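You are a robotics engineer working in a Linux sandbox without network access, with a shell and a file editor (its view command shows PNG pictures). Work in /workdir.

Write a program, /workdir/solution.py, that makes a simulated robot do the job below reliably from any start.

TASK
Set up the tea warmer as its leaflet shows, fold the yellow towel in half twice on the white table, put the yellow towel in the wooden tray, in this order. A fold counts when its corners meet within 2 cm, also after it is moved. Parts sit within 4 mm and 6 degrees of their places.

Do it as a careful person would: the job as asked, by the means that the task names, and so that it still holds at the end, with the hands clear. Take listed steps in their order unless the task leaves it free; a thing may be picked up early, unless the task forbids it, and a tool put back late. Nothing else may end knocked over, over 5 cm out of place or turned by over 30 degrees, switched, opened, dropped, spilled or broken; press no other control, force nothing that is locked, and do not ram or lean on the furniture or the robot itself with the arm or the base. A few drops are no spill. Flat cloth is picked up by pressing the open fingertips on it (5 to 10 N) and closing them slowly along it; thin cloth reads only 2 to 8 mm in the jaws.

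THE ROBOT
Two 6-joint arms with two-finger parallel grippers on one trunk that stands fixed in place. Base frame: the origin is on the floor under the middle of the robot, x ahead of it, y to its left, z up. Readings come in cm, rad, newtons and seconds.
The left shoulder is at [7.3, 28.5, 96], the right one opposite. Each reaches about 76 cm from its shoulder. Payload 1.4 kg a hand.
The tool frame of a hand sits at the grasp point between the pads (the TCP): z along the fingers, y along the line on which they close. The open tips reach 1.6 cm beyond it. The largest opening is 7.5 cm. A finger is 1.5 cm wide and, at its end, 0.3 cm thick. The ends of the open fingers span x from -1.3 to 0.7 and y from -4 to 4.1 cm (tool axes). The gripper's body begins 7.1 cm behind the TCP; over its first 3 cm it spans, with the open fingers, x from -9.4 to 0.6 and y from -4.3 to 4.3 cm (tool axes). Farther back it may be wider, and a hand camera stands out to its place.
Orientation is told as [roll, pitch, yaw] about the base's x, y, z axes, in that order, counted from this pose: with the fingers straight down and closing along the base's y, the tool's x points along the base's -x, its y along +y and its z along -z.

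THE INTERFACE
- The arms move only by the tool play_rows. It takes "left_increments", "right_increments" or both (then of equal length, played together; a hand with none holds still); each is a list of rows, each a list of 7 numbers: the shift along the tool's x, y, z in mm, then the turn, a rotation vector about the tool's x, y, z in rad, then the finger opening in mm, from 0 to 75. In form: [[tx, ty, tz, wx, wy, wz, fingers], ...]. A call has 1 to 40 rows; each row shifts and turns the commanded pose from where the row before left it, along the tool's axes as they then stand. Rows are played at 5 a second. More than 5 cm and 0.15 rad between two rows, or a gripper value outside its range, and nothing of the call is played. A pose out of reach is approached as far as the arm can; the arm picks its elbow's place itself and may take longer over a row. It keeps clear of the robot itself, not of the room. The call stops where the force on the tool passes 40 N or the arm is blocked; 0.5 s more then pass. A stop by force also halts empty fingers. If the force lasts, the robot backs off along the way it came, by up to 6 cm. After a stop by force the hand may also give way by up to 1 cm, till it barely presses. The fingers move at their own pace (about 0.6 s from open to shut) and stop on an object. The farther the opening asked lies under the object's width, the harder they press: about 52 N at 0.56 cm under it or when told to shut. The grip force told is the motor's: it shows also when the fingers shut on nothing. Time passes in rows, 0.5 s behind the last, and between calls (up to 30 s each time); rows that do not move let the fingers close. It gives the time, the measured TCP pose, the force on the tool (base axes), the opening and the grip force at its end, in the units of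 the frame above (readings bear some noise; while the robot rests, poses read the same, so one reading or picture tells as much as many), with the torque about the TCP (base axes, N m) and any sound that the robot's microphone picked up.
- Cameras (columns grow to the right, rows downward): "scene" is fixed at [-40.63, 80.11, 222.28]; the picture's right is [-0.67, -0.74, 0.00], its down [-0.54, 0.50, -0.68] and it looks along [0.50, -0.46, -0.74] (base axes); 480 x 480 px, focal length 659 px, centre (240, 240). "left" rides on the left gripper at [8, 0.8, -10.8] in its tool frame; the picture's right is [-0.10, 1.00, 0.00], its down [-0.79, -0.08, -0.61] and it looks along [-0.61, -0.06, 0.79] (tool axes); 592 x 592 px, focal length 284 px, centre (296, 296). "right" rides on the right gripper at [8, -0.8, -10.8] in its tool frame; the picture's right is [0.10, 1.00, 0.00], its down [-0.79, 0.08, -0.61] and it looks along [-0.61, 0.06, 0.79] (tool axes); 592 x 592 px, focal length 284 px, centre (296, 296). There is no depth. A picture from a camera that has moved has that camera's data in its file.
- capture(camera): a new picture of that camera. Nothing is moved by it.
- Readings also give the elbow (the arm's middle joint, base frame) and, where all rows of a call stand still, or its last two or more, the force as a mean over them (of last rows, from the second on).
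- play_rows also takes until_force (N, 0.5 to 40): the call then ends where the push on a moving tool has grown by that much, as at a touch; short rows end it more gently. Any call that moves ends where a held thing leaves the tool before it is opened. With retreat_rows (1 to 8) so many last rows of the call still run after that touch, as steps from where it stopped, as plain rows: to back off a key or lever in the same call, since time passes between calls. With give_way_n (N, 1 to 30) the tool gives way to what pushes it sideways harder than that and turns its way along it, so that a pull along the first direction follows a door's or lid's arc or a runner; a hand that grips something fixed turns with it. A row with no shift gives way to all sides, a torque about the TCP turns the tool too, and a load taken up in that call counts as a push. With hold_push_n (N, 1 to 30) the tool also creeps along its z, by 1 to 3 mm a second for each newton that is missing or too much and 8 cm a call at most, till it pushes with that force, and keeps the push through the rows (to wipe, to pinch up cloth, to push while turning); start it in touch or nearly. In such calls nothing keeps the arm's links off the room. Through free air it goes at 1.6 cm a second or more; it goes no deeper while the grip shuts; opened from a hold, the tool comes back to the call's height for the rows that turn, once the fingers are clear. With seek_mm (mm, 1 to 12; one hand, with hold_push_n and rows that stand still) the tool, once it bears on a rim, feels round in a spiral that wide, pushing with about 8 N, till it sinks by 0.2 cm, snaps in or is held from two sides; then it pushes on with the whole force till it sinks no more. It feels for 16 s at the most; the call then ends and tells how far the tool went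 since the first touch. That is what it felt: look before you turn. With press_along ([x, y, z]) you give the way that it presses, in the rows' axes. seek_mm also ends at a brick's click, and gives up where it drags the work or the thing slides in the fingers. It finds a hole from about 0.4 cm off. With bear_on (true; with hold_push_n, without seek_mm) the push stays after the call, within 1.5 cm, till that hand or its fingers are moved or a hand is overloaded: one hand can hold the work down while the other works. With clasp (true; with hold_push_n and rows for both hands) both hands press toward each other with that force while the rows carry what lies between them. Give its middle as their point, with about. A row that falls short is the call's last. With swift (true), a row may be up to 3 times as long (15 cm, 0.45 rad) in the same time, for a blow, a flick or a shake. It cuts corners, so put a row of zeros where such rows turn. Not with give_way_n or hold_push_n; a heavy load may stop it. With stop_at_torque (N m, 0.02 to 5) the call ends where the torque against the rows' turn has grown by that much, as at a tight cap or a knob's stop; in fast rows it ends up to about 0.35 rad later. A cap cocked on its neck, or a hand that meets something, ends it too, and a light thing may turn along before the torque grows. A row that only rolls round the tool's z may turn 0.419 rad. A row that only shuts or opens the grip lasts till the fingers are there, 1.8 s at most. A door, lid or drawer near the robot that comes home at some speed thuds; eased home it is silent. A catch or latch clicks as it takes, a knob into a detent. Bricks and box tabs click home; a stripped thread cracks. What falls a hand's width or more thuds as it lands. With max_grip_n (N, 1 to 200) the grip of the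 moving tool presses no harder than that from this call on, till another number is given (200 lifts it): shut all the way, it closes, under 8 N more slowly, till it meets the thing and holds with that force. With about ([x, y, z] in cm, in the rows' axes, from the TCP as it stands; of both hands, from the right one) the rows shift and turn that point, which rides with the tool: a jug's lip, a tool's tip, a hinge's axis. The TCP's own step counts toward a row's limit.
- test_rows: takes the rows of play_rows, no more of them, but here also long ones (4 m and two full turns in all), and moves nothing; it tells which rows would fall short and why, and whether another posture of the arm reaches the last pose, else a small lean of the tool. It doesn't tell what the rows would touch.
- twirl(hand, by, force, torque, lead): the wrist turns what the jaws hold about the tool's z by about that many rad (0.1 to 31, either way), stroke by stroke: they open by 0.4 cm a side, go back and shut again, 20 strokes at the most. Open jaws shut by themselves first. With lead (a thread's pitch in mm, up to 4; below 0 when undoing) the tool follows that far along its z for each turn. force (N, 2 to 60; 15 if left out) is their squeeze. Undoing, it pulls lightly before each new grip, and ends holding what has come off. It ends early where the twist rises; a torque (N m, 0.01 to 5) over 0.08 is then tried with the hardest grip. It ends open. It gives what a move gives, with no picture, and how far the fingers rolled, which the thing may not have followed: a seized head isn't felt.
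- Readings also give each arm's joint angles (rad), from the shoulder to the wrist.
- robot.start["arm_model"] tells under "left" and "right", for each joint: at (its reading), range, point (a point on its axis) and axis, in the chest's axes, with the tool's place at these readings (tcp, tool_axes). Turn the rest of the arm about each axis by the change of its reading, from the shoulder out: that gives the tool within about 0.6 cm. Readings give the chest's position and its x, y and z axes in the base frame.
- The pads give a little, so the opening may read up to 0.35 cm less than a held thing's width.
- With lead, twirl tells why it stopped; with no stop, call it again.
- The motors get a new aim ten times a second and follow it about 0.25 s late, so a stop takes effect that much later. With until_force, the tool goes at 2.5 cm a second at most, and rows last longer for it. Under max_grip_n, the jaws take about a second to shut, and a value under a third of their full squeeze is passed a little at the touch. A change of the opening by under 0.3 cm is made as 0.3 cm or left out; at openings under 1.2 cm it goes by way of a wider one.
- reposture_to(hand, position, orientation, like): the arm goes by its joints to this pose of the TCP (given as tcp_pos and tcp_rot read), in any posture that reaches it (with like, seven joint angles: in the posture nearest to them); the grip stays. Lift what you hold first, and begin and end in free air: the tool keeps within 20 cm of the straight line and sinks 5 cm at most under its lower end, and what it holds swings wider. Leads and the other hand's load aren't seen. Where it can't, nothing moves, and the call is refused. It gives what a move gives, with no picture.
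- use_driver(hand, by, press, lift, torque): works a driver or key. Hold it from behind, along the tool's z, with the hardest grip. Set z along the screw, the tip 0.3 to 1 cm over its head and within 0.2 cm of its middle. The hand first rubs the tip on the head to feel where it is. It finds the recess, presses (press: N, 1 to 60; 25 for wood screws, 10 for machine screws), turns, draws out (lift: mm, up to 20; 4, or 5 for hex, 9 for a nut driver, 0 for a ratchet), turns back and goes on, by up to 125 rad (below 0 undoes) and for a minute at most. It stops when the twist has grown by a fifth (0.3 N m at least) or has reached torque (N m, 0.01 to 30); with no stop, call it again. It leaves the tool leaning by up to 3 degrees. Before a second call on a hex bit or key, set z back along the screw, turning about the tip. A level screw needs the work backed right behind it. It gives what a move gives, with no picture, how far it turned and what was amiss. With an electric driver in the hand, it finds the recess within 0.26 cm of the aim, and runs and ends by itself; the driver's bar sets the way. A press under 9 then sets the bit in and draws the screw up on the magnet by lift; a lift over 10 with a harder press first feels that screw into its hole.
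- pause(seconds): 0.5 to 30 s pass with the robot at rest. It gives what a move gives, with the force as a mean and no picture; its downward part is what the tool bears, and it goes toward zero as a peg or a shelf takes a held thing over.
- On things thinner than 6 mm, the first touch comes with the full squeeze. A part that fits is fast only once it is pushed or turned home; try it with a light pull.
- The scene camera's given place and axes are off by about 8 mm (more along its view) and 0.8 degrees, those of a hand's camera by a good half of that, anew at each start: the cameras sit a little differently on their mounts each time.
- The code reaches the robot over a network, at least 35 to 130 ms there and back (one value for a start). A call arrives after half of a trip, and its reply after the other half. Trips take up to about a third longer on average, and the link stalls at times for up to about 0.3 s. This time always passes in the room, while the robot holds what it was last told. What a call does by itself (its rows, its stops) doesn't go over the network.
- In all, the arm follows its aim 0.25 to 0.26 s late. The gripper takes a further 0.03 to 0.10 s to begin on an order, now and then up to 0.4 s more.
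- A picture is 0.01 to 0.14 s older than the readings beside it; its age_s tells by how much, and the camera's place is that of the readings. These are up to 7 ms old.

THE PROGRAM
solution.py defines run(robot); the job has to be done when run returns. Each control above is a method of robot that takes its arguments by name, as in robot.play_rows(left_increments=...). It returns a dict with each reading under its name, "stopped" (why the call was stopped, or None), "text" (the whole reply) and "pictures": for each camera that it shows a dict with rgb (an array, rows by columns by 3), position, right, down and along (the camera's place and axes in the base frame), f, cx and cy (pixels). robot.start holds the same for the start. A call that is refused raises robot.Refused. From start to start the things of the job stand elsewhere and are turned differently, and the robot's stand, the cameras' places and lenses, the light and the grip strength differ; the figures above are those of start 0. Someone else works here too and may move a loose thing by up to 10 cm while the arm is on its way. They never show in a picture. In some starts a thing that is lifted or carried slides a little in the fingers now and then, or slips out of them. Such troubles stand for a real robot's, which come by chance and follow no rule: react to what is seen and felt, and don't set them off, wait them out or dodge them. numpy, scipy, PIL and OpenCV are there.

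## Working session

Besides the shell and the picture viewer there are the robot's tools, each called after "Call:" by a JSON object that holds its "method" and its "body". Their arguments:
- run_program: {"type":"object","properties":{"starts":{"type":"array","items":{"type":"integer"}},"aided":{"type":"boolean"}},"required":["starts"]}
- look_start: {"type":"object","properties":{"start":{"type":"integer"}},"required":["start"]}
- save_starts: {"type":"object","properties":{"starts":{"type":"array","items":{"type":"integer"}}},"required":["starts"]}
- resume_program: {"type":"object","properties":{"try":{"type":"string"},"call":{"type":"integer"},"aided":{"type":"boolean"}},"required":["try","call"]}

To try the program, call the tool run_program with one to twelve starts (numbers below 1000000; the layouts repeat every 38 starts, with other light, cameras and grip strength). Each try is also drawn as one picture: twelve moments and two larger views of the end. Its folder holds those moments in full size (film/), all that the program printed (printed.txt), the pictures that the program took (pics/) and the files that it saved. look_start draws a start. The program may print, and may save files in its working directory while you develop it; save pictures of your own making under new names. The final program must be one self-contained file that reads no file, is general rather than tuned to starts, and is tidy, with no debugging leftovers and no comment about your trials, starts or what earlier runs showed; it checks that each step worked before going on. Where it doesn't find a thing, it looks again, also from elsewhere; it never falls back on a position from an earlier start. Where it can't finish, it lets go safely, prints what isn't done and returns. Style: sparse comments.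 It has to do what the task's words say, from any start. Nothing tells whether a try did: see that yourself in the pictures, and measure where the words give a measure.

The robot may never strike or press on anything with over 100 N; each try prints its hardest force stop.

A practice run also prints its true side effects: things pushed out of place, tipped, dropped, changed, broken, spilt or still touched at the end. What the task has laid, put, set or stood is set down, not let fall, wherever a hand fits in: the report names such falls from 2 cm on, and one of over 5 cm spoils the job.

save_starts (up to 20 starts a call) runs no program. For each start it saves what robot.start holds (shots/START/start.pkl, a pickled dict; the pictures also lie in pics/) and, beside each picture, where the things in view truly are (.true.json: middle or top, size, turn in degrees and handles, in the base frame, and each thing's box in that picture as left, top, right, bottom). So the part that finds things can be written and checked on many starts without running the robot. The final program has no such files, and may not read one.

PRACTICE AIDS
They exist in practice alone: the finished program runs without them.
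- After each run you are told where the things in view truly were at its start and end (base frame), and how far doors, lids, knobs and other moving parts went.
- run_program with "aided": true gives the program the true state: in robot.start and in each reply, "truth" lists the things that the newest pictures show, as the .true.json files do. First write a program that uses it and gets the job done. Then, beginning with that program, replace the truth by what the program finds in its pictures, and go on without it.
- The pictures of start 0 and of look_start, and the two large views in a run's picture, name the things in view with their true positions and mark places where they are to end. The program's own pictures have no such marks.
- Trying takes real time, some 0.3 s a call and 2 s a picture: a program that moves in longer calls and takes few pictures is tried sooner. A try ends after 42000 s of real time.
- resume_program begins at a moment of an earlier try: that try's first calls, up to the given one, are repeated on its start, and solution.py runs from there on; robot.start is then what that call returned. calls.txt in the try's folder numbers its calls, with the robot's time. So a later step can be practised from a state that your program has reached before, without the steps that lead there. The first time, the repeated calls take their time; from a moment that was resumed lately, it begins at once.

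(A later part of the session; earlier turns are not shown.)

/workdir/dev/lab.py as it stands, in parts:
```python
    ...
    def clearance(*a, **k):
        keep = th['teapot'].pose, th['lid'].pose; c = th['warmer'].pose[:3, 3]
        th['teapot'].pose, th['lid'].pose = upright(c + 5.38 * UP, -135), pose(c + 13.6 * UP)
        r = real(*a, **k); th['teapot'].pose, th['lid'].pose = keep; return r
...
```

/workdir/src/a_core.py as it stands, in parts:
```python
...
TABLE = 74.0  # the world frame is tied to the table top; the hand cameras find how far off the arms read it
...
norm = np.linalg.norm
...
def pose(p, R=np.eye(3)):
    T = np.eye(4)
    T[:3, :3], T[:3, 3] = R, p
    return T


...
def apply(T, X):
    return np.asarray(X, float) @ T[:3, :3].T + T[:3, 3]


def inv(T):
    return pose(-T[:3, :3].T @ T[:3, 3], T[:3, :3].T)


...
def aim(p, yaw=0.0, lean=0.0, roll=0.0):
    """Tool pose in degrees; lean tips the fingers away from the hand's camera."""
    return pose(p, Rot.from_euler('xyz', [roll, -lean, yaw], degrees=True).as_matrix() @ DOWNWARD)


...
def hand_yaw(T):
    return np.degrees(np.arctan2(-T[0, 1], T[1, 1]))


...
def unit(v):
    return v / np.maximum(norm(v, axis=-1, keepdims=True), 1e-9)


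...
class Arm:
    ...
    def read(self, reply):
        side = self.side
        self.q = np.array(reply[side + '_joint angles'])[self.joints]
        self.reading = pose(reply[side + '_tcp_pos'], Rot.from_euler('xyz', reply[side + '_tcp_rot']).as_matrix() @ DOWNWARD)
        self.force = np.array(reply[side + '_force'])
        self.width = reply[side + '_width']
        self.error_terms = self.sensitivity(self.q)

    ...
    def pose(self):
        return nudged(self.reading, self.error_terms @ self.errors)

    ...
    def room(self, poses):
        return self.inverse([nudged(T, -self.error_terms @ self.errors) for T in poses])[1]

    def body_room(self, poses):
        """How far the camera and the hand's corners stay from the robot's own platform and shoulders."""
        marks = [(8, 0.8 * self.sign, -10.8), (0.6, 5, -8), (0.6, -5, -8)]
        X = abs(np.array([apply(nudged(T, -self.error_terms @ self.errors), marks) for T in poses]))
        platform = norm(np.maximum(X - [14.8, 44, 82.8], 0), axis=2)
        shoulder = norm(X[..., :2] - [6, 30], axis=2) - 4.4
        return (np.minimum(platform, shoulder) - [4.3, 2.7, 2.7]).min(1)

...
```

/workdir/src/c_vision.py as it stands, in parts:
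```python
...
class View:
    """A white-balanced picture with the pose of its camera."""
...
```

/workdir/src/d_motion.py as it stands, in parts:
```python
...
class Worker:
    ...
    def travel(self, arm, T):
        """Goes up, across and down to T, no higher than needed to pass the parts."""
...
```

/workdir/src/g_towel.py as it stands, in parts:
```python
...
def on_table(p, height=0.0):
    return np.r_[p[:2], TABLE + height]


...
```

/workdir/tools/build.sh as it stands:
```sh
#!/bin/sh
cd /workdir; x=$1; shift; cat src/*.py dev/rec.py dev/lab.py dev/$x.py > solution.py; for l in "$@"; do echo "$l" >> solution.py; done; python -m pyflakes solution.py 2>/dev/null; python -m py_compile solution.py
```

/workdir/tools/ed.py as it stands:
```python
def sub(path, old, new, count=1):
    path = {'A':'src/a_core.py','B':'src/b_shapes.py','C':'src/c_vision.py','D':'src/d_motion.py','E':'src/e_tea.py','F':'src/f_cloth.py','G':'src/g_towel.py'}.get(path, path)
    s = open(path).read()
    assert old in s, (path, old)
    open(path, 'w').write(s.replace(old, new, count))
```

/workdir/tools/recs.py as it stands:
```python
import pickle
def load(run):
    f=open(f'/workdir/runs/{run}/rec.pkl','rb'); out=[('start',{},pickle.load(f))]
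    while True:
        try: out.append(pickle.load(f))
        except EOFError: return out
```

View /workdir/view/m1.png

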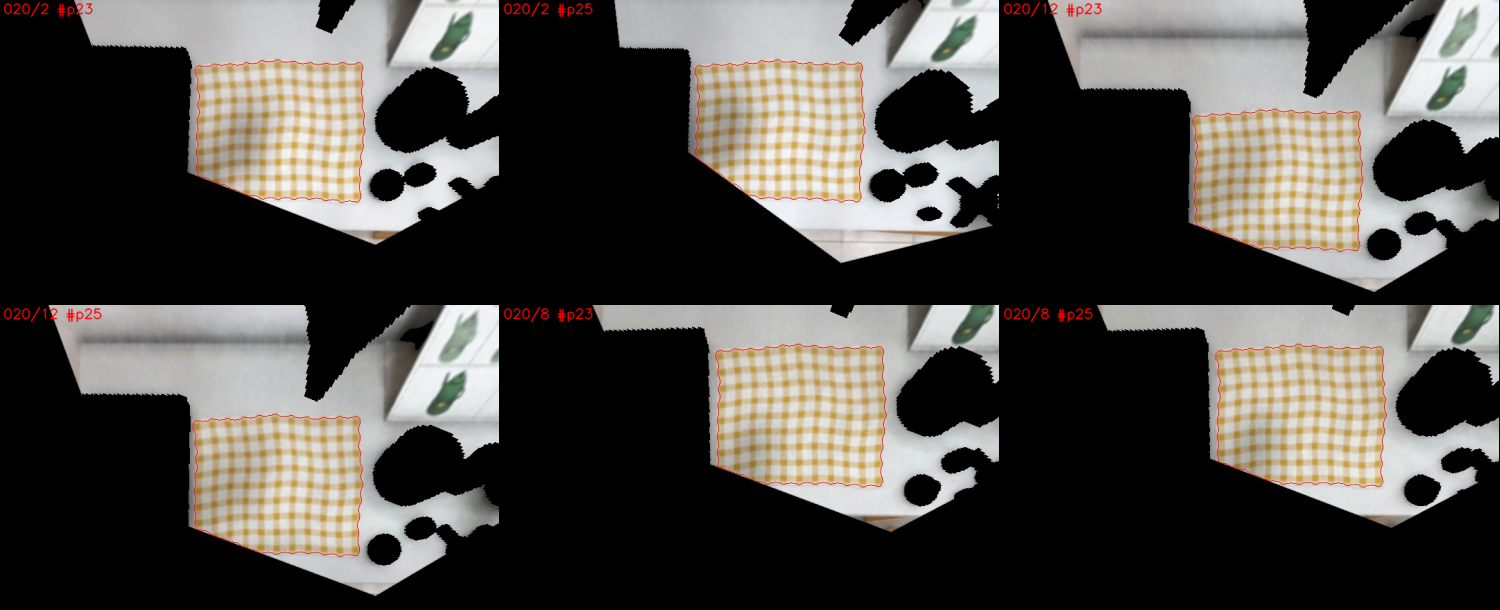

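View /workdir/view/m.png

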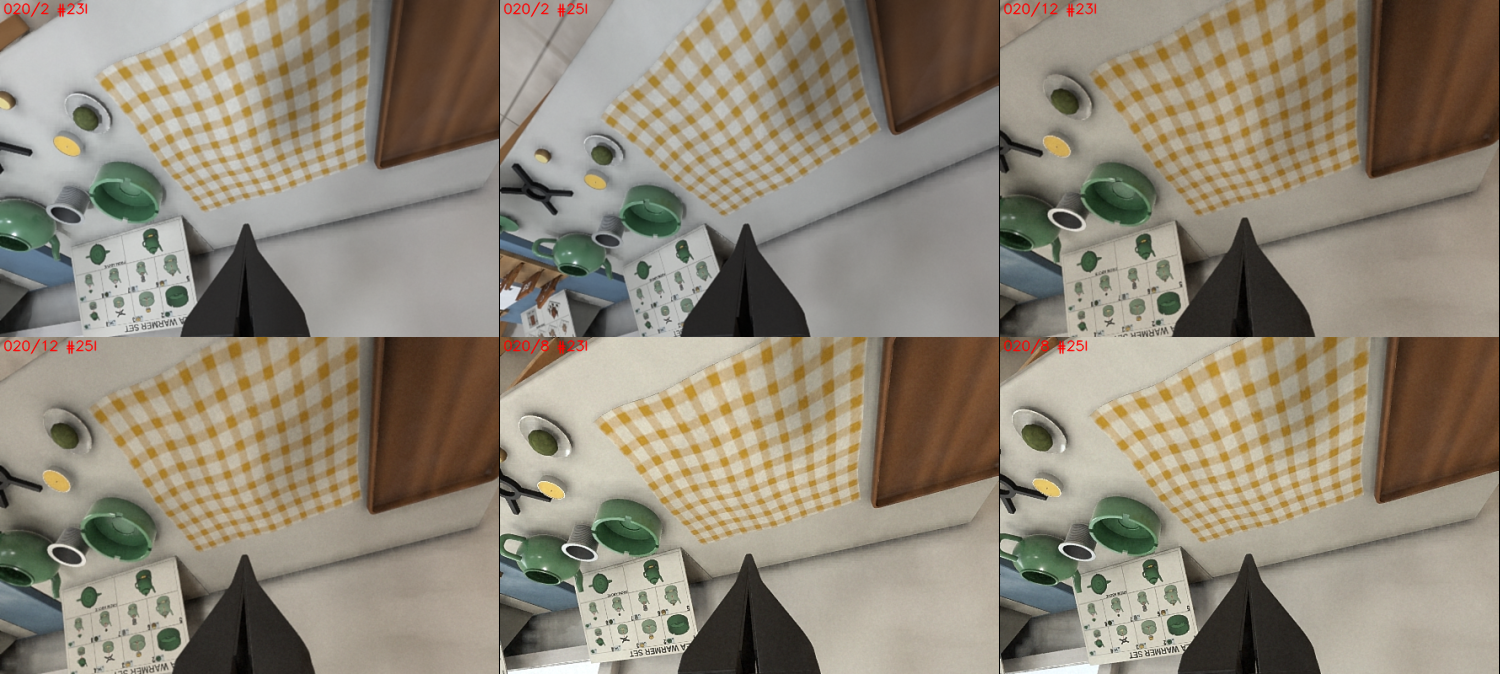

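```bash
cd /workdir && python - <<'E'
import sys; sys.path.insert(0,'tools')
from ed import sub
sub('D','''    def viewpoint(self, arm, target, distance=24.0, yaw=0.0):
        """A pose from which the hand's camera sees the target clear of the fingers."""
        ahead = apply(arm.mount, distance * unit(np.array([0.0, -0.5, 1.0])))
        choices = [(y, lean) for y in range(-75, 76, 15) for lean in range(-10, 46, 5)]
        poses = [aim(target - aim(0, y, lean)[:3, :3] @ ahead, y, lean) for y, lean in choices]
        cost = np.array([abs(y - yaw) / 4 + abs(lean - 5) for y, lean in choices], float)
        cost += 1000 * (arm.room(poses) < 0.05) + 500 * (arm.body_room(poses) < 0.8)
        order = np.argsort(cost)[:30]
        cost[order] += 300 * (self.world.clearance([poses[i] for i in order], 7.5) < 1.5)
        return poses[order[cost[order].argmin()]]
''','''    def easiest(self, arm, poses, cost):
        cost = np.array(cost) + 1000 * (arm.room(poses) < 0.05) + 500 * (arm.body_room(poses) < 0.8)
        order = np.argsort(cost)[:30]
        cost[order] += 300 * (self.world.clearance([poses[i] for i in order], 7.5) < 1.5)
        return poses[order[cost[order].argmin()]]

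    def viewpoint(self, arm, target, distance=24.0, yaw=0.0):
        """A pose from which the hand's camera sees the target clear of the fingers."""
        ahead = apply(arm.mount, distance * unit(np.array([0.0, -0.5, 1.0])))
        choices = [(y, lean) for y in range(-75, 76, 15) for lean in range(-10, 46, 5)]
        poses = [aim(target - aim(0, y, lean)[:3, :3] @ ahead, y, lean) for y, lean in choices]
        return self.easiest(arm, poses, [abs(y - yaw) / 4 + abs(lean - 5) for y, lean in choices])

    def overview(self, arm, points, yaw=0.0):
        """A pose from which the hand's camera sees all the points clear of the shut fingers, closely and steeply."""
        poses, cost = [], []
        for y, lean, distance, row in product(range(-60, 31, 15), range(0, 41, 10), range(22, 50, 4), (-0.5, -0.4, -0.3)):
            R = aim(0, y, lean)[:3, :3]
            T = pose(points.mean(0) - R @ apply(arm.mount, distance * unit(np.array([0.0, row, 1.0]))), R)
            X = apply(inv(T @ arm.mount), points)
            u, v = X[:, :2].T / X[:, 2]
            if T[2, 3] > TABLE + 8 and abs(u).max() < 0.9 and v.min() > -0.92 and (v - 0.6 * abs(u)).max() < -0.17:
                poses.append(T)
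                cost.append(abs(y - yaw) / 4 + abs(lean - 10) / 4 + distance / 2)
        return self.easiest(arm, poses, cost)
''')
sub('A','from collections import namedtuple\n','from collections import namedtuple\nfrom itertools import product\n')
sub('G','''            distance = 14 + 0.65 * norm(self.corners[0] - self.corners[2])
            self.worker.travel(arm, self.worker.viewpoint(arm, on_table(self.corners.mean(0)), distance, yaw))
''','''            self.worker.travel(arm, self.worker.overview(arm, np.insert(self.corners, 2, TABLE, axis=1), yaw))
''')
E
cat > dev/g2.py <<'E'
exec(open('/workdir/tools/dv.py').read())
import pickle
class R: pass
r=R(); r.start=pickle.load(open('/workdir/shots/2/start.pkl','rb'))
w=Worker(r); w.picture=None
a=w.left; a.mount=inv(a.reading)@View(r.start['pictures']['left'],None).pose
for c in [(41.5,-7.1),(41.5,7.9),(51.5,-7.1),(51.5,12.9),(56.5,-7.1),(56.5,12.9)]:
  for h in ((15,18.2),(7.5,18.2),(7.5,9)):
    P=np.array([[c[0]+i*h[0],c[1]+j*h[1],74] for i in(-1,1) for j in (-1,1)])
    t=time.time(); T=w.overview(a,P); print(c,h,T[:3,3].round(1),round(hand_yaw(T)),round(np.degrees(np.arccos(-T[2,2]))),a.room([T]).round(2),(T@a.mount)[:3,3].round(0),round(time.time()-t,2))
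E
python dev/g2.py
```

```text
(41.5, -7.1) (15, 18.2) [27.8 -6.7 95.4] 0 20 [0.34] [ 17.  -6. 103.] 0.05
(41.5, -7.1) (7.5, 18.2) [35.8 -7.  90.6] 0 10 [0.23] [ 26.  -6. 100.] 0.06
(41.5, -7.1) (7.5, 9) [39.9 -7.2 83.7] 0 10 [0.34] [30. -6. 93.] 0.08
(41.5, 7.9) (15, 18.2) [ 29.6   8.4 100.8] 0 10 [0.2] [ 20.   9. 110.] 0.04
(41.5, 7.9) (7.5, 18.2) [38.1  7.8 91.8] 0 10 [0.48] [ 28.   9. 101.] 0.06
(41.5, 7.9) (7.5, 9) [39.9  7.8 83.7] 0 10 [0.74] [30.  9. 93.] 0.08
(51.5, -7.1) (15, 18.2) [37.8 -6.7 95.4] 0 20 [0.21] [ 27.  -6. 103.] 0.04
(51.5, -7.1) (7.5, 18.2) [43.  -7.  89.3] 0 20 [0.3] [32. -6. 97.] 0.06
(51.5, -7.1) (7.5, 9) [45.6 -7.1 86.3] 0 20 [0.19] [34. -6. 94.] 0.08
(51.5, 12.9) (15, 18.2) [ 39.6  13.4 100.8] 0 10 [0.15] [ 30.  14. 110.] 0.04
(51.5, 12.9) (7.5, 18.2) [48.1 12.8 91.8] 0 10 [0.31] [ 38.  14. 101.] 0.06
(51.5, 12.9) (7.5, 9) [49.9 12.8 83.7] 0 10 [0.55] [40. 14. 93.] 0.08
(56.5, -7.1) (15, 18.2) [39.3 -6.7 92.6] 0 30 [0.55] [27. -6. 98.] 0.04
(56.5, -7.1) (7.5, 18.2) [45.5 -7.  87.6] 0 30 [0.62] [33. -6. 93.] 0.07
(56.5, -7.1) (7.5, 9) [51.7 -7.2 82.6] 0 30 [0.09] [39. -6. 88.] 0.08
(56.5, 12.9) (15, 18.2) [42.8 13.3 95.4] 0 20 [0.57] [ 32.  14. 103.] 0.05
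(56.5, 12.9) (7.5, 18.2) [50.8 13.  90.6] 0 10 [0.25] [ 41.  14. 100.] 0.06
(56.5, 12.9) (7.5, 9) [54.9 12.8 83.7] 0 10 [0.16] [45. 14. 93.] 0.08
```

```bash
cd /workdir && tools/build.sh x8
```

```text
(no output)
```

Call:
{"method": "run_program", "body": {"starts": [2,12], "aided": true}}

```text
start 2: the program ran to its end; ended at 158 s after 94 calls; force stops 0; side effects: none; picture: runs/021_start2/film.png
truly, at the start (base frame, cm): green tea warmer middle [54.0, -24.5, 76.5], turned -45.0 degrees; tealight middle [42.3, -26.7, 74.8], turned -85.0 degrees; cross grate middle [37.0, -39.5, 74.6], turned -41.0 degrees; green teapot middle [51.7, -51.4, 78.4], turned -172.0 degrees; ginger piece middle [34.2, -28.8, 74.8], turned -87.0 degrees; steel infuser middle [51.6, -36.6, 77.0], turned -94.0 degrees; blooming tea ball middle [39.9, -19.5, 76.0], turned -99.0 degrees; green teapot lid middle [35.8, -56.7, 75.9], turned -76.0 degrees; yellow towel middle [51.5, 2.9, 74.1], its own corners [[35.4, 21.2, 74.2], [36.6, -15.0, 74.3], [66.7, -14.9, 74.1], [65.5, 21.4, 74.1]], 100% lying open; white table top [56.5, -8.0, 74.0], turned -90.0 degrees; towel tray top [52.9, 33.0, 74.5], turned -1.0 degrees; little dish middle [39.9, -19.5, 74.6], turned -99.0 degrees; gingerbread roof middle [31.5, -80.5, 75.2], turned 0.0 degrees; lower tree half middle [45.5, -76.1, 78.7], turned -90.0 degrees; gingerbread fence middle [40.5, -80.5, 76.9], turned -90.0 degrees; wooden tray middle [52.9, 33.0, 75.2], turned -1.0 degrees
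truly, at the end (base frame, cm): green tea warmer middle [54.0, -24.5, 76.5], turned -45.0 degrees; tealight middle [42.3, -26.7, 74.8], turned -85.0 degrees; cross grate middle [37.0, -39.5, 74.6], turned -41.0 degrees; green teapot middle [51.7, -51.4, 78.4], turned -172.0 degrees; ginger piece middle [34.2, -28.8, 74.8], turned -87.0 degrees; steel infuser middle [51.6, -36.6, 77.0], turned -94.0 degrees; blooming tea ball middle [39.9, -19.5, 76.0], turned -99.0 degrees; green teapot lid middle [35.8, -56.7, 75.9], turned -76.0 degrees; yellow towel middle [43.3, 1.0, 74.8], its own corners [[45.1, -6.4, 78.6], [49.7, -8.8, 74.5], [49.7, -8.6, 74.1], [51.1, 4.5, 76.2]], 28% lying open; white table top [56.5, -8.0, 74.0], turned -90.0 degrees; towel tray top [53.7, 36.4, 74.5], turned -5.0 degrees; little dish middle [39.9, -19.5, 74.6], turned -99.0 degrees; wooden tray middle [53.7, 36.4, 75.2], turned -5.0 degrees

start 12: the program ran to its end; ended at 84 s after 51 calls; force stops 0; side effects: none; picture: runs/021_start12/film.png
truly, at the start (base frame, cm): green tea warmer middle [44.0, -24.5, 76.5], turned -45.0 degrees; tealight middle [32.3, -27.3, 74.8], turned -89.0 degrees; cross grate middle [28.0, -36.6, 74.6], turned -45.0 degrees; green teapot middle [41.5, -46.5, 78.4], turned 179.0 degrees; ginger piece middle [23.8, -34.6, 74.8], turned -93.0 degrees; steel infuser middle [43.0, -35.5, 77.0], turned -90.0 degrees; blooming tea ball middle [27.8, -19.6, 76.0], turned -93.0 degrees; green teapot lid middle [25.7, -55.0, 75.9], turned -112.0 degrees; yellow towel middle [41.5, 2.9, 74.1], its own corners [[25.4, 21.2, 74.2], [26.6, -15.0, 74.3], [56.7, -14.9, 74.1], [55.5, 21.4, 74.1]], 100% lying open; white table top [46.5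, -8.0, 74.0], turned -90.0 degrees; towel tray top [44.8, 32.6, 74.5], turned 0.0 degrees; little dish middle [27.8, -19.6, 74.6], turned -93.0 degrees; teapot leaflet middle [63.9, -38.0, 85.4], turned -90.0 degrees; wooden tray middle [44.8, 32.6, 75.2], turned 0.0 degrees
truly, at the end (base frame, cm): green tea warmer middle [44.0, -24.5, 76.5], turned -45.0 degrees; tealight middle [32.3, -27.3, 74.8], turned -89.0 degrees; cross grate middle [28.0, -36.6, 74.6], turned -45.0 degrees; green teapot middle [41.5, -46.5, 78.4], turned 179.0 degrees; ginger piece middle [23.8, -34.6, 74.8], turned -93.0 degrees; steel infuser middle [43.0, -35.5, 77.0], turned -90.0 degrees; blooming tea ball middle [27.8, -19.6, 76.0], turned -93.0 degrees; green teapot lid middle [25.7, -55.0, 75.9], turned -112.0 degrees; yellow towel middle [41.5, 2.9, 74.1], its own corners [[25.6, 20.9, 74.3], [26.6, -15.0, 74.3], [56.7, -14.8, 74.1], [55.4, 21.4, 74.1]], 100% lying open; white table top [46.5, -8.0, 74.0], turned -90.0 degrees; wooden tray middle [44.8, 32.6, 75.2], turned 0.0 degrees; little dish middle [27.8, -19.6, 74.6], turned -93.0 degrees; teapot leaflet middle [63.9, -38.0, 85.4], turned -90.0 degrees; lower tree half middle [35.5, -76.1, 78.7], turned -90.0 degrees
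 in first_fold
    raise Failed('cannot pinch the towel')
<run_path>.Failed: cannot pinch the towel
```

```bash
cd /workdir; awk '/TOWEL survey/{p=1} p' runs/021_start2/dev.txt | cut -c1-230 | grep -v "capture"
```

```text
TOWEL survey mine [ 35.1  23.1  31.8 -14.3  61.1 -17.   63.4  18.3] true [ 35.4  21.2  74.2  36.6 -15.   74.3  66.7 -14.9  74.1  65.5  21.4  74.1] top 74.3 open 1.0
STATE state.pkl call 29
RESULT plan 5.4 14.4 [  3.   -97.34   0.     3.    82.66   0.  ]
  #30 t59 l n25 [36.87 18.45 80.77] [ -1.   4. -92.] F [-0.7, -0.4, 0.4] w 3.0 0.2    4.6s
   travel left [36.58 19.19 81.57] -97 height 97.3 miss [-0.    0.29 -0.1 ]
     met   
   edge [34.49 18.57] -0.6300000000000224
  #32 t60 l n3 [37.1  17.43 76.29] [ -1.   4. -92.] F [-0.5, 0.9, 0.9] w 3.0 0.1    0.9s
  #33 t62 l n2 [36.88 17.49 75.53] [ -1.   5. -92.] F [0.2, -0.2, 1.7] w 3.0 0.1    1.6s
  #34 t63 l n6 [36.88 17.48 75.5 ] [ -1.   5. -92.] F [-0.2, 0.4, 5.5] w 3.0 0.0 {'hold_push_n': 6}   4.4s
  #36 t67 l n10 [37.32 17.52 75.49] [  0.   6. -92.] F [0.0, 0.9, 3.9] w 0.22 60.1 {'max_grip_n': 200}   10.6s
RESULT pinch left touch [0.  0.1 1. ] moved [0.5 0.1 0. ] width 0.22
  #38 t68 l n1 [37.32 17.54 75.51] [  0.   6. -92.] F [0.4, -0.8, 3.4] w 0.22 60.5    3.1s
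  #39 t74 r n25 [ 34.6  -10.43  81.87] [-3.  0. 83.] F [0.9, 0.0, 1.3] w 3.0 0.0    21.4s
   travel right [ 34.25 -10.97  81.57] 83 height 98.7 miss [-0.65 -0.27 -0.12]
     met ball:1.00/65  
   edge [ 32.31 -10.34] -3.650000000000012
  #41 t75 r n3 [37.44 -9.9  77.53] [-1.  1. 83.] F [-2.2, -1.0, -0.1] w 3.0 0.1    5.7s
  #42 t76 r n2 [37.52 -9.61 76.75] [-2.  0. 83.] F [-0.3, -0.3, -0.2] w 3.0 0.1    3.7s
  #43 t78 r n6 [37.6  -9.61 75.88] [-2.  0. 83.] F [-0.2, -1.0, 4.2] w 3.0 0.0 {'hold_push_n': 6}   6.3s
  #45 t82 r n10 [37.59 -9.64 75.89] [-2.  0. 82.] F [-0.1, -0.6, 4.3] w 0.0 46.3 {'max_grip_n': 200}   14.5s
RESULT pinch right touch [0.2 0.  0.2] moved [-0. -0.  0.] width 0.0
  #47 t83 r n2 [37.34 -9.87 77.16] [-1.  1. 82.] F [0.0, -0.3, -0.2] w 0.0 45.9    3.6s
  #48 t85 r n5 [37.66 -9.62 81.86] [-2.  0. 83.] F [-0.3, 0.9, -0.7] w 3.0 0.0    4.8s
   travel right [ 38.   -10.42  81.57] 83 height 81.6 miss [-0.24 -0.08 -0.19]
     met warme:0.75/28 ball:1.00/61  
   edge [ 35.94 -10.78] -0.3300000000000236
  #50 t86 r n3 [37.65 -9.55 77.62] [-2.  0. 83.] F [-0.2, -0.8, 1.5] w 3.0 0.1    5.4s
  #51 t88 r n2 [37.44 -9.75 76.45] [-1.  1. 83.] F [-0.7, -0.6, 0.4] w 3.0 0.0    3.8s
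  #52 t89 r n4 [37.79 -9.47 76.84] [-1.  0. 83.] F [-0.2, -1.0, 0.3] w 3.0 0.1    5.1s
  #53 t91 r n6 [37.94 -9.39 75.88] [-1.  0. 83.] F [-0.7, -1.4, 4.4] w 3.0 0.2 {'hold_push_n': 6}   7.0s
  #55 t94 r n10 [37.94 -9.36 75.89] [-1.  0. 83.] F [-1.6, 0.7, 4.6] w 0.14 60.2 {'max_grip_n': 200}   13.7s
RESULT pinch right touch [0.3 0.2 0.2] moved [0. 0. 0.] width 0.14
TOWEL pinched mine [ 35.1  23.1  31.8 -14.3  61.1 -17.   63.4  18.3] true [ 36.7  20.1  75.7  36.3 -12.4  76.   62.2 -15.6  74.1  63.7  20.6  74.1] top 76.1 open 0.92
  #57 t100 l n24 [34.38 17.6  84.64] [ -3.   4. -92.] F [-1.3, 0.9, 0.0] w 0.22 60.6    19.3s
  #57 t100 r n24 [33.38 -9.04 83.92] [-1. -0. 82.] F [-1.8, -0.5, -0.5] w 0.14 60.4    19.3s
   widths 0.22 0.14
     met   
   far corner [49.16 20.15] [49.02 20.5 ]
     met ball:1.00/50  
   far corner [ 46.8  -15.18] [ 49.99 -14.16]
TOWEL mid mine [ 20.8  24.9  17.5 -12.5  50.  -14.2  49.   20.5] true [ 34.1  20.1  84.6  33.  -13.1  82.7  49.4 -13.6  74.1  49.7  22.5  74.1] top 84.6 open 0.62
  #60 t104 l n16 [44.94 17.05 75.73] [ -1.   4. -92.] F [-1.8, -0.5, 4.0] w 0.22 59.7    15.7s
  #60 t104 r n16 [46.17 -9.07 76.7 ] [-1.  1. 83.] F [-2.7, -1.8, 0.3] w 0.14 60.2    15.7s
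   widths 0.22 0.14
  #61 t105 l n2 [44.95 17.07 75.68] [ -1.   5. -92.] F [-1.9, -1.1, 7.4] w 0.22 59.8    5.0s
  #61 t105 r n2 [46.39 -8.93 76.49] [-1.  1. 83.] F [-2.7, -1.8, 2.0] w 0.11 60.4    5.0s
   widths 0.22 0.11
RESULT landed [ 0.  -0.   1.5] [0.  0.1 0.8]
  #64 t112 l n4 [45.51 17.13 75.69] [  0.   4. -92.] F [0.4, -1.2, 7.0] w 2.0 0.2    22.0s
  #64 t112 r n4 [46.71 -8.93 76.3 ] [-2.  1. 83.] F [-0.6, -0.5, -0.5] w 1.97 0.2    22.0s
  #67 t114 l n6 [47.1  17.1  78.58] [ -1.   5. -92.] F [-2.3, 0.6, 0.5] w 2.02 0.0    8.0s
  #67 t114 r n6 [48.63 -9.15 80.8 ] [-1.  1. 83.] F [3.9, 2.6, -0.3] w 1.97 0.1    8.0s
  #70 t120 r n22 [ 27.08 -39.39  98.99] [ -1. -10.   0.] F [0.4, -0.6, 0.2] w 1.97 0.0    12.9s
   travel right [ 27. -40.  99.] 0 height 99.0 miss [-0.05 -0.19 -0.16]
  #71 t125 l n24 [38.9   3.36 88.85] [  2. -10.   5.] F [1.5, 0.1, -0.5] w 0.0 43.9    9.5s
   travel left [36.86  3.99 90.09] 0 height 90.1 miss [-0.08 -0.07 -0.1 ]
     wide warmer 0.09 0.16
     wide ball 0.0 0.15
     met infus:0.67/3 lost ['warmer', 'tealight', 'ball']
TOWEL survey mine [ 39.1  24.   30.2 -13.   44.7 -16.   53.2  18.2] true [ 55.1  19.5  74.1  48.  -13.6  76.9  49.8 -13.6  74.1  50.4  22.4  74.1] top 76.9 open 0.52
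RESULT fold1 # 72 0-3 [ 4.7 -2.9  0. ] 1-2 [-1.8  0.   2.8] top 76.9 open 0.52
STATE state1.pkl call 72
RESULT plan2 [3. 6. 5.]
  #73 t129 l n9 [47.62 18.4  80.89] [ 3. -4. -7.] F [-0.7, 0.0, 0.4] w 4.16 0.2    2.5s
   travel left [46.18 19.04 81.62] -14 height 90.0 miss [-0.02  0.43 -0.61]
     met  lost ['warmer']
   edge [46.16 21.11] 0.9899999999999717
  #75 t131 l n3 [47.66 20.25 76.  ] [ 2. -3. -8.] F [0.3, 0.8, 1.3] w 4.16 0.0    1.5s
  #76 t132 l n2 [47.64 20.29 75.85] [ 2. -4. -8.] F [0.6, -1.3, 6.3] w 4.16 0.1    2.9s
  #77 t133 l n2 [47.65 20.29 75.85] [ 2. -3. -8.] F [-0.8, -0.6, 7.9] w 4.16 0.1    2.7s
  #78 t135 l n6 [47.65 20.29 75.85] [ 2. -3. -8.] F [-0.1, -1.4, 7.1] w 4.16 0.0 {'hold_push_n': 6}   5.3s
  #80 t139 l n13 [47.92 20.32 75.74] [ 2. -4. -8.] F [-0.5, -1.5, 5.7] w 0.19 59.9 {'max_grip_n': 200}   14.3s
RESULT pinch left touch [ 0.  -0.1  1.6] moved [ 0.3  0.  -0.1] width 0.19
  #82 t141 l n7 [48.73 26.02 77.49] [ 2. -1. -8.] F [-0.4, -0.4, -1.1] w 0.19 60.1    6.5s
  #84 t146 l n18 [46.28 10.28 89.33] [ 4. -4. -8.] F [1.5, -0.5, 0.1] w 0.19 60.3    12.9s
     wide warmer 0.11 0.12
     met  lost ['warmer', 'ball']
   far corner [31.65 -7.18] [30.04 -5.34]
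   far corner [ 46.08 -10.14] [45.07 -8.83]
TOWEL mid2 mine [40.6 29.8 30.  -5.3 45.1 -8.8 54.6 24.1] true [51.4 11.6 84.2 49.3 -7.  74.5 49.4 -6.7 74.1 53.4 13.  74.5] top 89.1 open 0.35
  #86 t151 l n18 [40.28 -3.74 76.11] [ 3. -6. -8.] F [-2.0, 2.1, 4.0] w 0.19 60.1    15.6s
  #87 t152 l n3 [40.32 -3.91 76.05] [ 3. -6. -8.] F [-0.8, 2.9, 6.3] w 0.19 59.7    6.3s
RESULT landed [0.2 0.2 1.9] 0.19
  #89 t154 l n4 [40.36 -3.92 76.08] [ 3. -6. -8.] F [-0.5, 1.8, 7.6] w 1.97 0.1    7.2s
  #91 t156 l n6 [39.81 -6.04 78.69] [ 3. -6. -8.] F [2.4, -3.2, -1.1] w 2.0 0.0    7.7s
  #93 t158 l n8 [38.84  0.24 85.16] [  1. -11.   6.] F [1.0, -0.9, 0.7] w 0.0 46.4    2.3s
   travel left [37.05  1.35 86.66] 0 height 86.7 miss [0.13 0.5  0.22]
     wide warmer 0.16 0.14
     wide ball 0.0 0.19
     wide tealight 0.0 0.0
     met  lost ['warmer', 'tealight', 'ball', 'infuser']
TOWEL survey mine [35.5 11.5 32.3 -6.9 46.  -9.2 50.6 11.2] true [45.1 -6.4 78.6 49.7 -8.8 74.5 49.7 -8.6 74.1 51.1  4.5 76.2] top 78.6 open 0.28
RESULT fold2 # 94 0-3 [ -6.  -10.9   2.4] 1-2 [ 0.  -0.2  0.4] 0-1 [-4.6  2.4  4.1] 3-2 [ 1.4 13.1  2.1] max 13.5 top 78.6 open 0.28
STATE state2.pkl call 94
```

```bash
cd /workdir && awk '/TOWEL survey/{p=1} p' runs/021_start12/dev.txt | cut -c1-200 | grep -v "capture" | head -40
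```

```text
TOWEL survey mine [ 25.6  20.9  26.5 -15.   56.8 -15.1  55.9  20.9] true [ 25.4  21.2  74.2  26.6 -15.   74.3  56.7 -14.9  74.1  55.5  21.4  74.1] top 74.3 open 1.0
STATE state.pkl call 23
RESULT plan 6.0 9.1 [  3.   -90.03   0.     5.    89.97 -10.  ]
  #24 t47 l n23 [27.56 16.84 81.41] [ -0.  -2. -91.] F [0.2, -0.4, 0.9] w 3.0 0.1    3.7s
   travel left [27.6  17.26 81.57] -90 height 97.4 miss [-0.18 -0.19 -0.25]
     met tray:1.00/73  
   edge [25.6  18.26] 0.14999999999997476
  #26 t48 l n3 [27.32 16.66 76.92] [ -0.  -3. -92.] F [-0.8, 0.2, 0.4] w 3.0 0.0    0.9s
  #27 t50 l n2 [27.35 16.64 76.05] [ -0.  -3. -92.] F [-0.7, 0.7, 0.4] w 3.0 0.0    1.0s
  #28 t51 l n6 [27.43 16.68 75.6 ] [ -0.  -3. -92.] F [-0.5, -0.6, 7.5] w 3.0 0.2 {'hold_push_n': 6}   3.9s
  #30 t54 l n10 [27.26 16.7  75.6 ] [ -1.  -2. -92.] F [-0.9, 0.4, 7.4] w 0.0 45.8 {'max_grip_n': 200}   8.2s
RESULT pinch left touch [ 0.  -0.   0.4] moved [-0.2  0.   0. ] width 0.0
  #32 t56 l n2 [27.07 16.93 77.41] [ -1.  -2. -92.] F [-0.9, 0.6, -0.9] w 0.0 46.1    2.2s
  #33 t57 l n5 [27.33 16.8  81.19] [ -0.  -3. -92.] F [-0.6, -0.9, 0.1] w 3.0 0.0    1.0s
   travel left [27.45 17.61 81.57] -90 height 81.6 miss [-0.06  0.02 -0.05]
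     met tray:1.00/72  
   edge [25.45 18.25] -0.15000000000002417
  #35 t59 l n3 [27.55 16.61 77.12] [ -0.  -3. -92.] F [-0.5, 0.4, -0.3] w 3.0 0.0    0.9s
  #36 t60 l n2 [27.56 16.6  76.04] [ -0.  -3. -91.] F [0.3, 0.5, -0.3] w 3.0 0.0    0.9s
  #37 t62 l n6 [27.62 16.57 75.58] [ -0.  -3. -91.] F [-1.3, 0.3, 6.9] w 3.0 0.6 {'hold_push_n': 6}   4.8s
  #39 t66 l n10 [27.62 16.65 75.58] [ -0.  -2. -91.] F [-0.7, 0.6, 5.3] w 0.0 46.0 {'max_grip_n': 200}   14.8s
RESULT pinch left touch [ 0.1 -0.1  0.4] moved [0.  0.1 0. ] width 0.0
  #41 t68 l n2 [27.31 16.86 77.33] [ -1.  -2. -91.] F [-0.7, -0.4, -1.3] w 0.0 46.4    2.4s
  #42 t69 l n5 [27.41 16.85 81.13] [ -1.  -3. -91.] F [-0.3, -0.6, -0.7] w 3.0 0.0    1.1s
   travel left [27.6  17.6  81.57] -90 height 81.6 miss [ 0.   -0.08  0.  ]
     met tray:1.00/71  
   edge [25.6 18.1] -0.15000000000002417
  #44 t71 l n3 [28.01 16.26 77.25] [  0.  -3. -92.] F [0.0, 0.2, 1.0] w 3.0 0.0    1.0s
  #45 t72 l n3 [27.5  16.61 76.04] [ -1.  -2. -92.] F [-1.6, 1.3, 0.1] w 3.0 0.1    1.5s
  #46 t73 l n1 [27.69 16.53 76.03] [ -0.  -3. -92.] F [-0.4, 0.3, 0.0] w 3.0 0.1    1.1s
  #47 t75 l n6 [27.8 16.5 75.6] [ -0.  -3. -92.] F [-1.1, 0.6, 8.4] w 3.0 0.2 {'hold_push_n': 6}   4.4s
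  #49 t83 l n10 [27.72 16.53 75.58] [ -0.  -2. -91.] F [-1.3, 0.3, 6.7] w 0.0 15.8 {'max_grip_n': 200}   18.5s
RESULT pinch left touch [ 0.1 -0.   0.4] moved [-0.1  0.  -0. ] width 0.0
  #51 t84 l n2 [27.51 16.74 77.26] [ -0.  -2. -91.] F [-0.5, -0.4, -1.1] w 0.0 15.1    2.2s
Traceback (most recent call last):
  File "solution.py", line 1683, in run
    t.first_fold(); t.survey(.4); result(t, 'fold1'); save_state(w, 'state1.pkl')
    ~~~~~~~~~~~~^^
  File "solution.py", line 1514, in first_fold
    raise Failed('cannot pinch the towel')
```

```bash
cd /workdir && python tools/pm.py 4 380 120,60,472,340 021_start12:29,31,38,40 021_start2:35,37,44,46,54,56,79,81; python - <<'E'
import sys; sys.path.insert(0,'tools')
from recs import load
last=None
for i,(n,k,r) in enumerate(load('021_start2')):
    for t in r.get('truth') or []:
        if t['name']=='wooden tray' and (t['centre'],t['yaw'])!=last: last=(t['centre'],t['yaw']); print(i,r.get('clock'),last)
E
```

```text
0 0.0 ([52.9, 33.0, 75.2], -1.0)
77 133.2 ([52.9, 33.1, 75.2], -1.0)
82 141.4 ([53.7, 36.3, 75.2], -5.0)
83 None ([53.7, 36.4, 75.2], -5.0)
```

View /workdir/view/m.png

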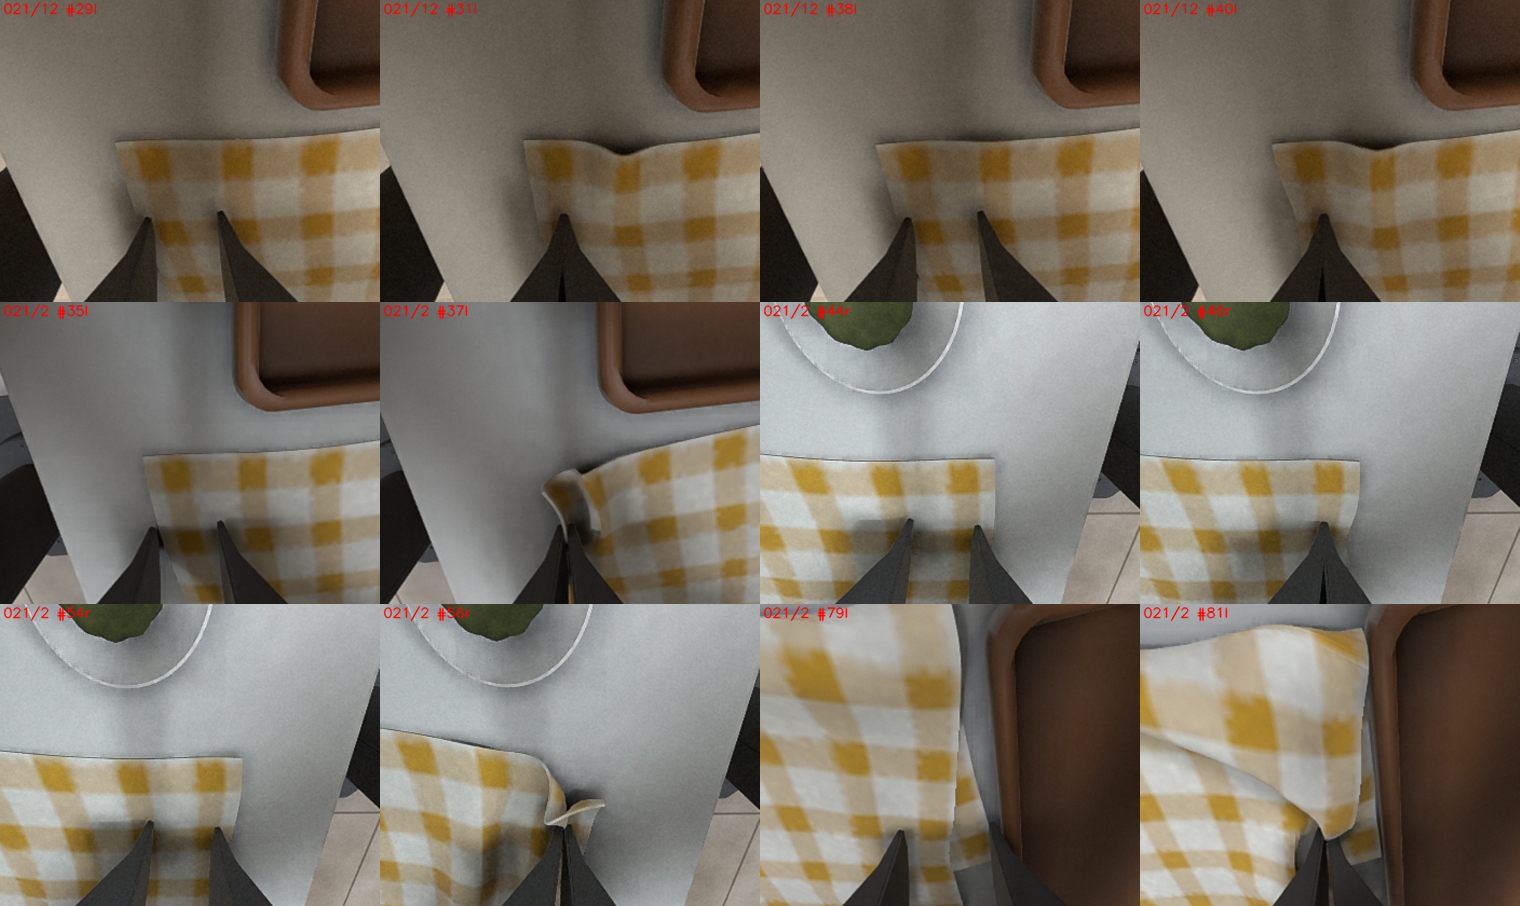

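```bash
cd /workdir && awk '/TOWEL survey/{exit} {print}' runs/021_start2/dev.txt | cut -c1-200 | grep -v "^  #" | tail -32; cd runs/021_start2; python ../../tools/mont.py 2>&1 | tail -3; cat ../../tools/mont.py
```

```text
     wide teapot 0.08 0.13
     wide grate 0.08 0.06
     wide infuser 0.21 0.31
     wide lid 0.12 0.15
     wide ginger 0.0 0.59
     met tray:0.81/64 lost ['warmer', 'grate', 'teapot', 'lid', 'tealight', 'ball', 'ginger', 'infuser']
   travel left [38. 34. 96.] 25 height 97.3 miss [-0.04 -0.23 -0.26]
     wide tray 0.0 1.0
     met tray:1.00/197  
   travel left [35.51  1.76 95.02] 0 height 95.9 miss [-0.01  0.3   0.03]
     wide warmer 0.09 0.18
     wide infuser 0.24 0.3
     wide tealight 0.0 0.0
     wide ball 0.0 0.22
     met tray:0.48/128 lost ['warmer', 'tealight', 'ball', 'infuser']
   travel left [40.16  1.83 93.53] 0 height 95.1 miss [-0.08 -0.23  0.14]
     wide warmer 0.12 0.15
     wide ball 0.0 0.06
     wide tealight 0.0 0.0
     met tray:0.59/122 lost ['warmer', 'tealight', 'ball', 'infuser']
   travel left [33.15 -2.31 98.04] 15 height 98.0 miss [-0.05 -0.16  0.14]
     wide tray 0.35 0.5
     wide warmer 0.13 0.13
     wide tealight 0.0 0.0
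     wide ball 0.06 0.21
     met  lost ['warmer', 'tealight', 'ball', 'infuser', 'tray']
   travel left [37.41  0.7  96.96] 0 height 97.9 miss [ 0.24 -0.1  -0.3 ]
     wide warmer 0.09 0.12
     wide infuser 0.09 0.27
     wide ball 0.0 0.17
     wide tealight 0.0 0.0
     met  lost ['warmer', 'tealight', 'ball', 'ginger', 'infuser']
    mont(sys.argv[4:],sys.argv[1],int(sys.argv[2]),int(sys.argv[3]) or None)
                      ~~~~~~~~^^^
IndexError: list index out of range
import sys, numpy as np, cv2
from PIL import Image
def mont(files,out,cols=4,size=None,labels=None):
    ims=[]
    for i,f in enumerate(files):
        im=np.array(Image.open(f).convert('RGB')) if isinstance(f,str) else f.copy()
        if size: im=cv2.resize(im,(size,size*im.shape[0]//im.shape[1]),interpolation=cv2.INTER_AREA if size<im.shape[1] else cv2.INTER_CUBIC)
        im=np.ascontiguousarray(im)
        lab=labels[i] if labels else (f.split('/')[-1][:-4] if isinstance(f,str) else str(i))
        cv2.putText(im,str(lab),(4,16),cv2.FONT_HERSHEY_SIMPLEX,0.55,(255,0,0),2)
        ims.append(im)
    h=max(i.shape[0] for i in ims); w=max(i.shape[1] for i in ims)
    rows=(len(ims)+cols-1)//cols
    M=np.zeros((rows*h,cols*w,3),np.uint8)
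    for k,im in enumerate(ims):
        M[(k//cols)*h:(k//cols)*h+im.shape[0],(k%cols)*w:(k%cols)*w+im.shape[1]]=im
    Image.fromarray(M).save(out)
if __name__=='__main__':
    mont(sys.argv[4:],sys.argv[1],int(sys.argv[2]),int(sys.argv[3]) or None)
```

```bash
cd /workdir && awk '/TOWEL survey/{exit} {print}' runs/021_start2/dev.txt | cut -c1-160 | grep -v "^  #" | grep -B1 -A12 "travel left \[ 42" | head -30; grep mount runs/021_start2/dev.txt runs/020_start2/dev.txt; cd runs/021_start2; python ../../tools/mont.py ../../view/m.png 3 500 ov_015.jpg ov_017.jpg ov_019.jpg ../020_start2/ov_015.jpg ../020_start2/ov_017.jpg ../020_start2/ov_019.jpg
```

```text
   travel right [ 27. -40.  99.] 0 height 99.0 miss [ 0.83 -0.07  0.3 ]
   travel left [ 42.  28. 101.] 0 height 101.0 miss [ 0.11  0.26 -0.32]
     met  lost ['warmer']
     cand tray [50.  32.2 74. ] 0.8 0.98
   travel left [44. 16. 98.] -25 height 102.2 miss [-0.3  -0.13  0.33]
     wide warmer 0.18 0.11
     wide tray 0.19 1.0
     wide teapot 0.18 0.08
     wide infuser 0.21 0.24
     wide tealight 0.0 0.0
     wide ball 0.0 0.17
     met tray:1.00/93 lost ['warmer', 'teapot', 'tealight', 'ball', 'infuser']
   travel left [38.  2. 98.] -30 height 98.0 miss [ 0.09  0.15 -0.27]
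     wide warmer 0.1 0.11
runs/021_start2/dev.txt:   mount left [  8.48   0.95 -11.29] 1.0
runs/021_start2/dev.txt:   mount right [  8.53  -0.61 -11.56] 0.875
runs/020_start2/dev.txt:   mount left [  8.48   0.95 -11.29] 1.0
runs/020_start2/dev.txt:   mount right [  8.54  -0.59 -11.56] 0.8846153846153846
```

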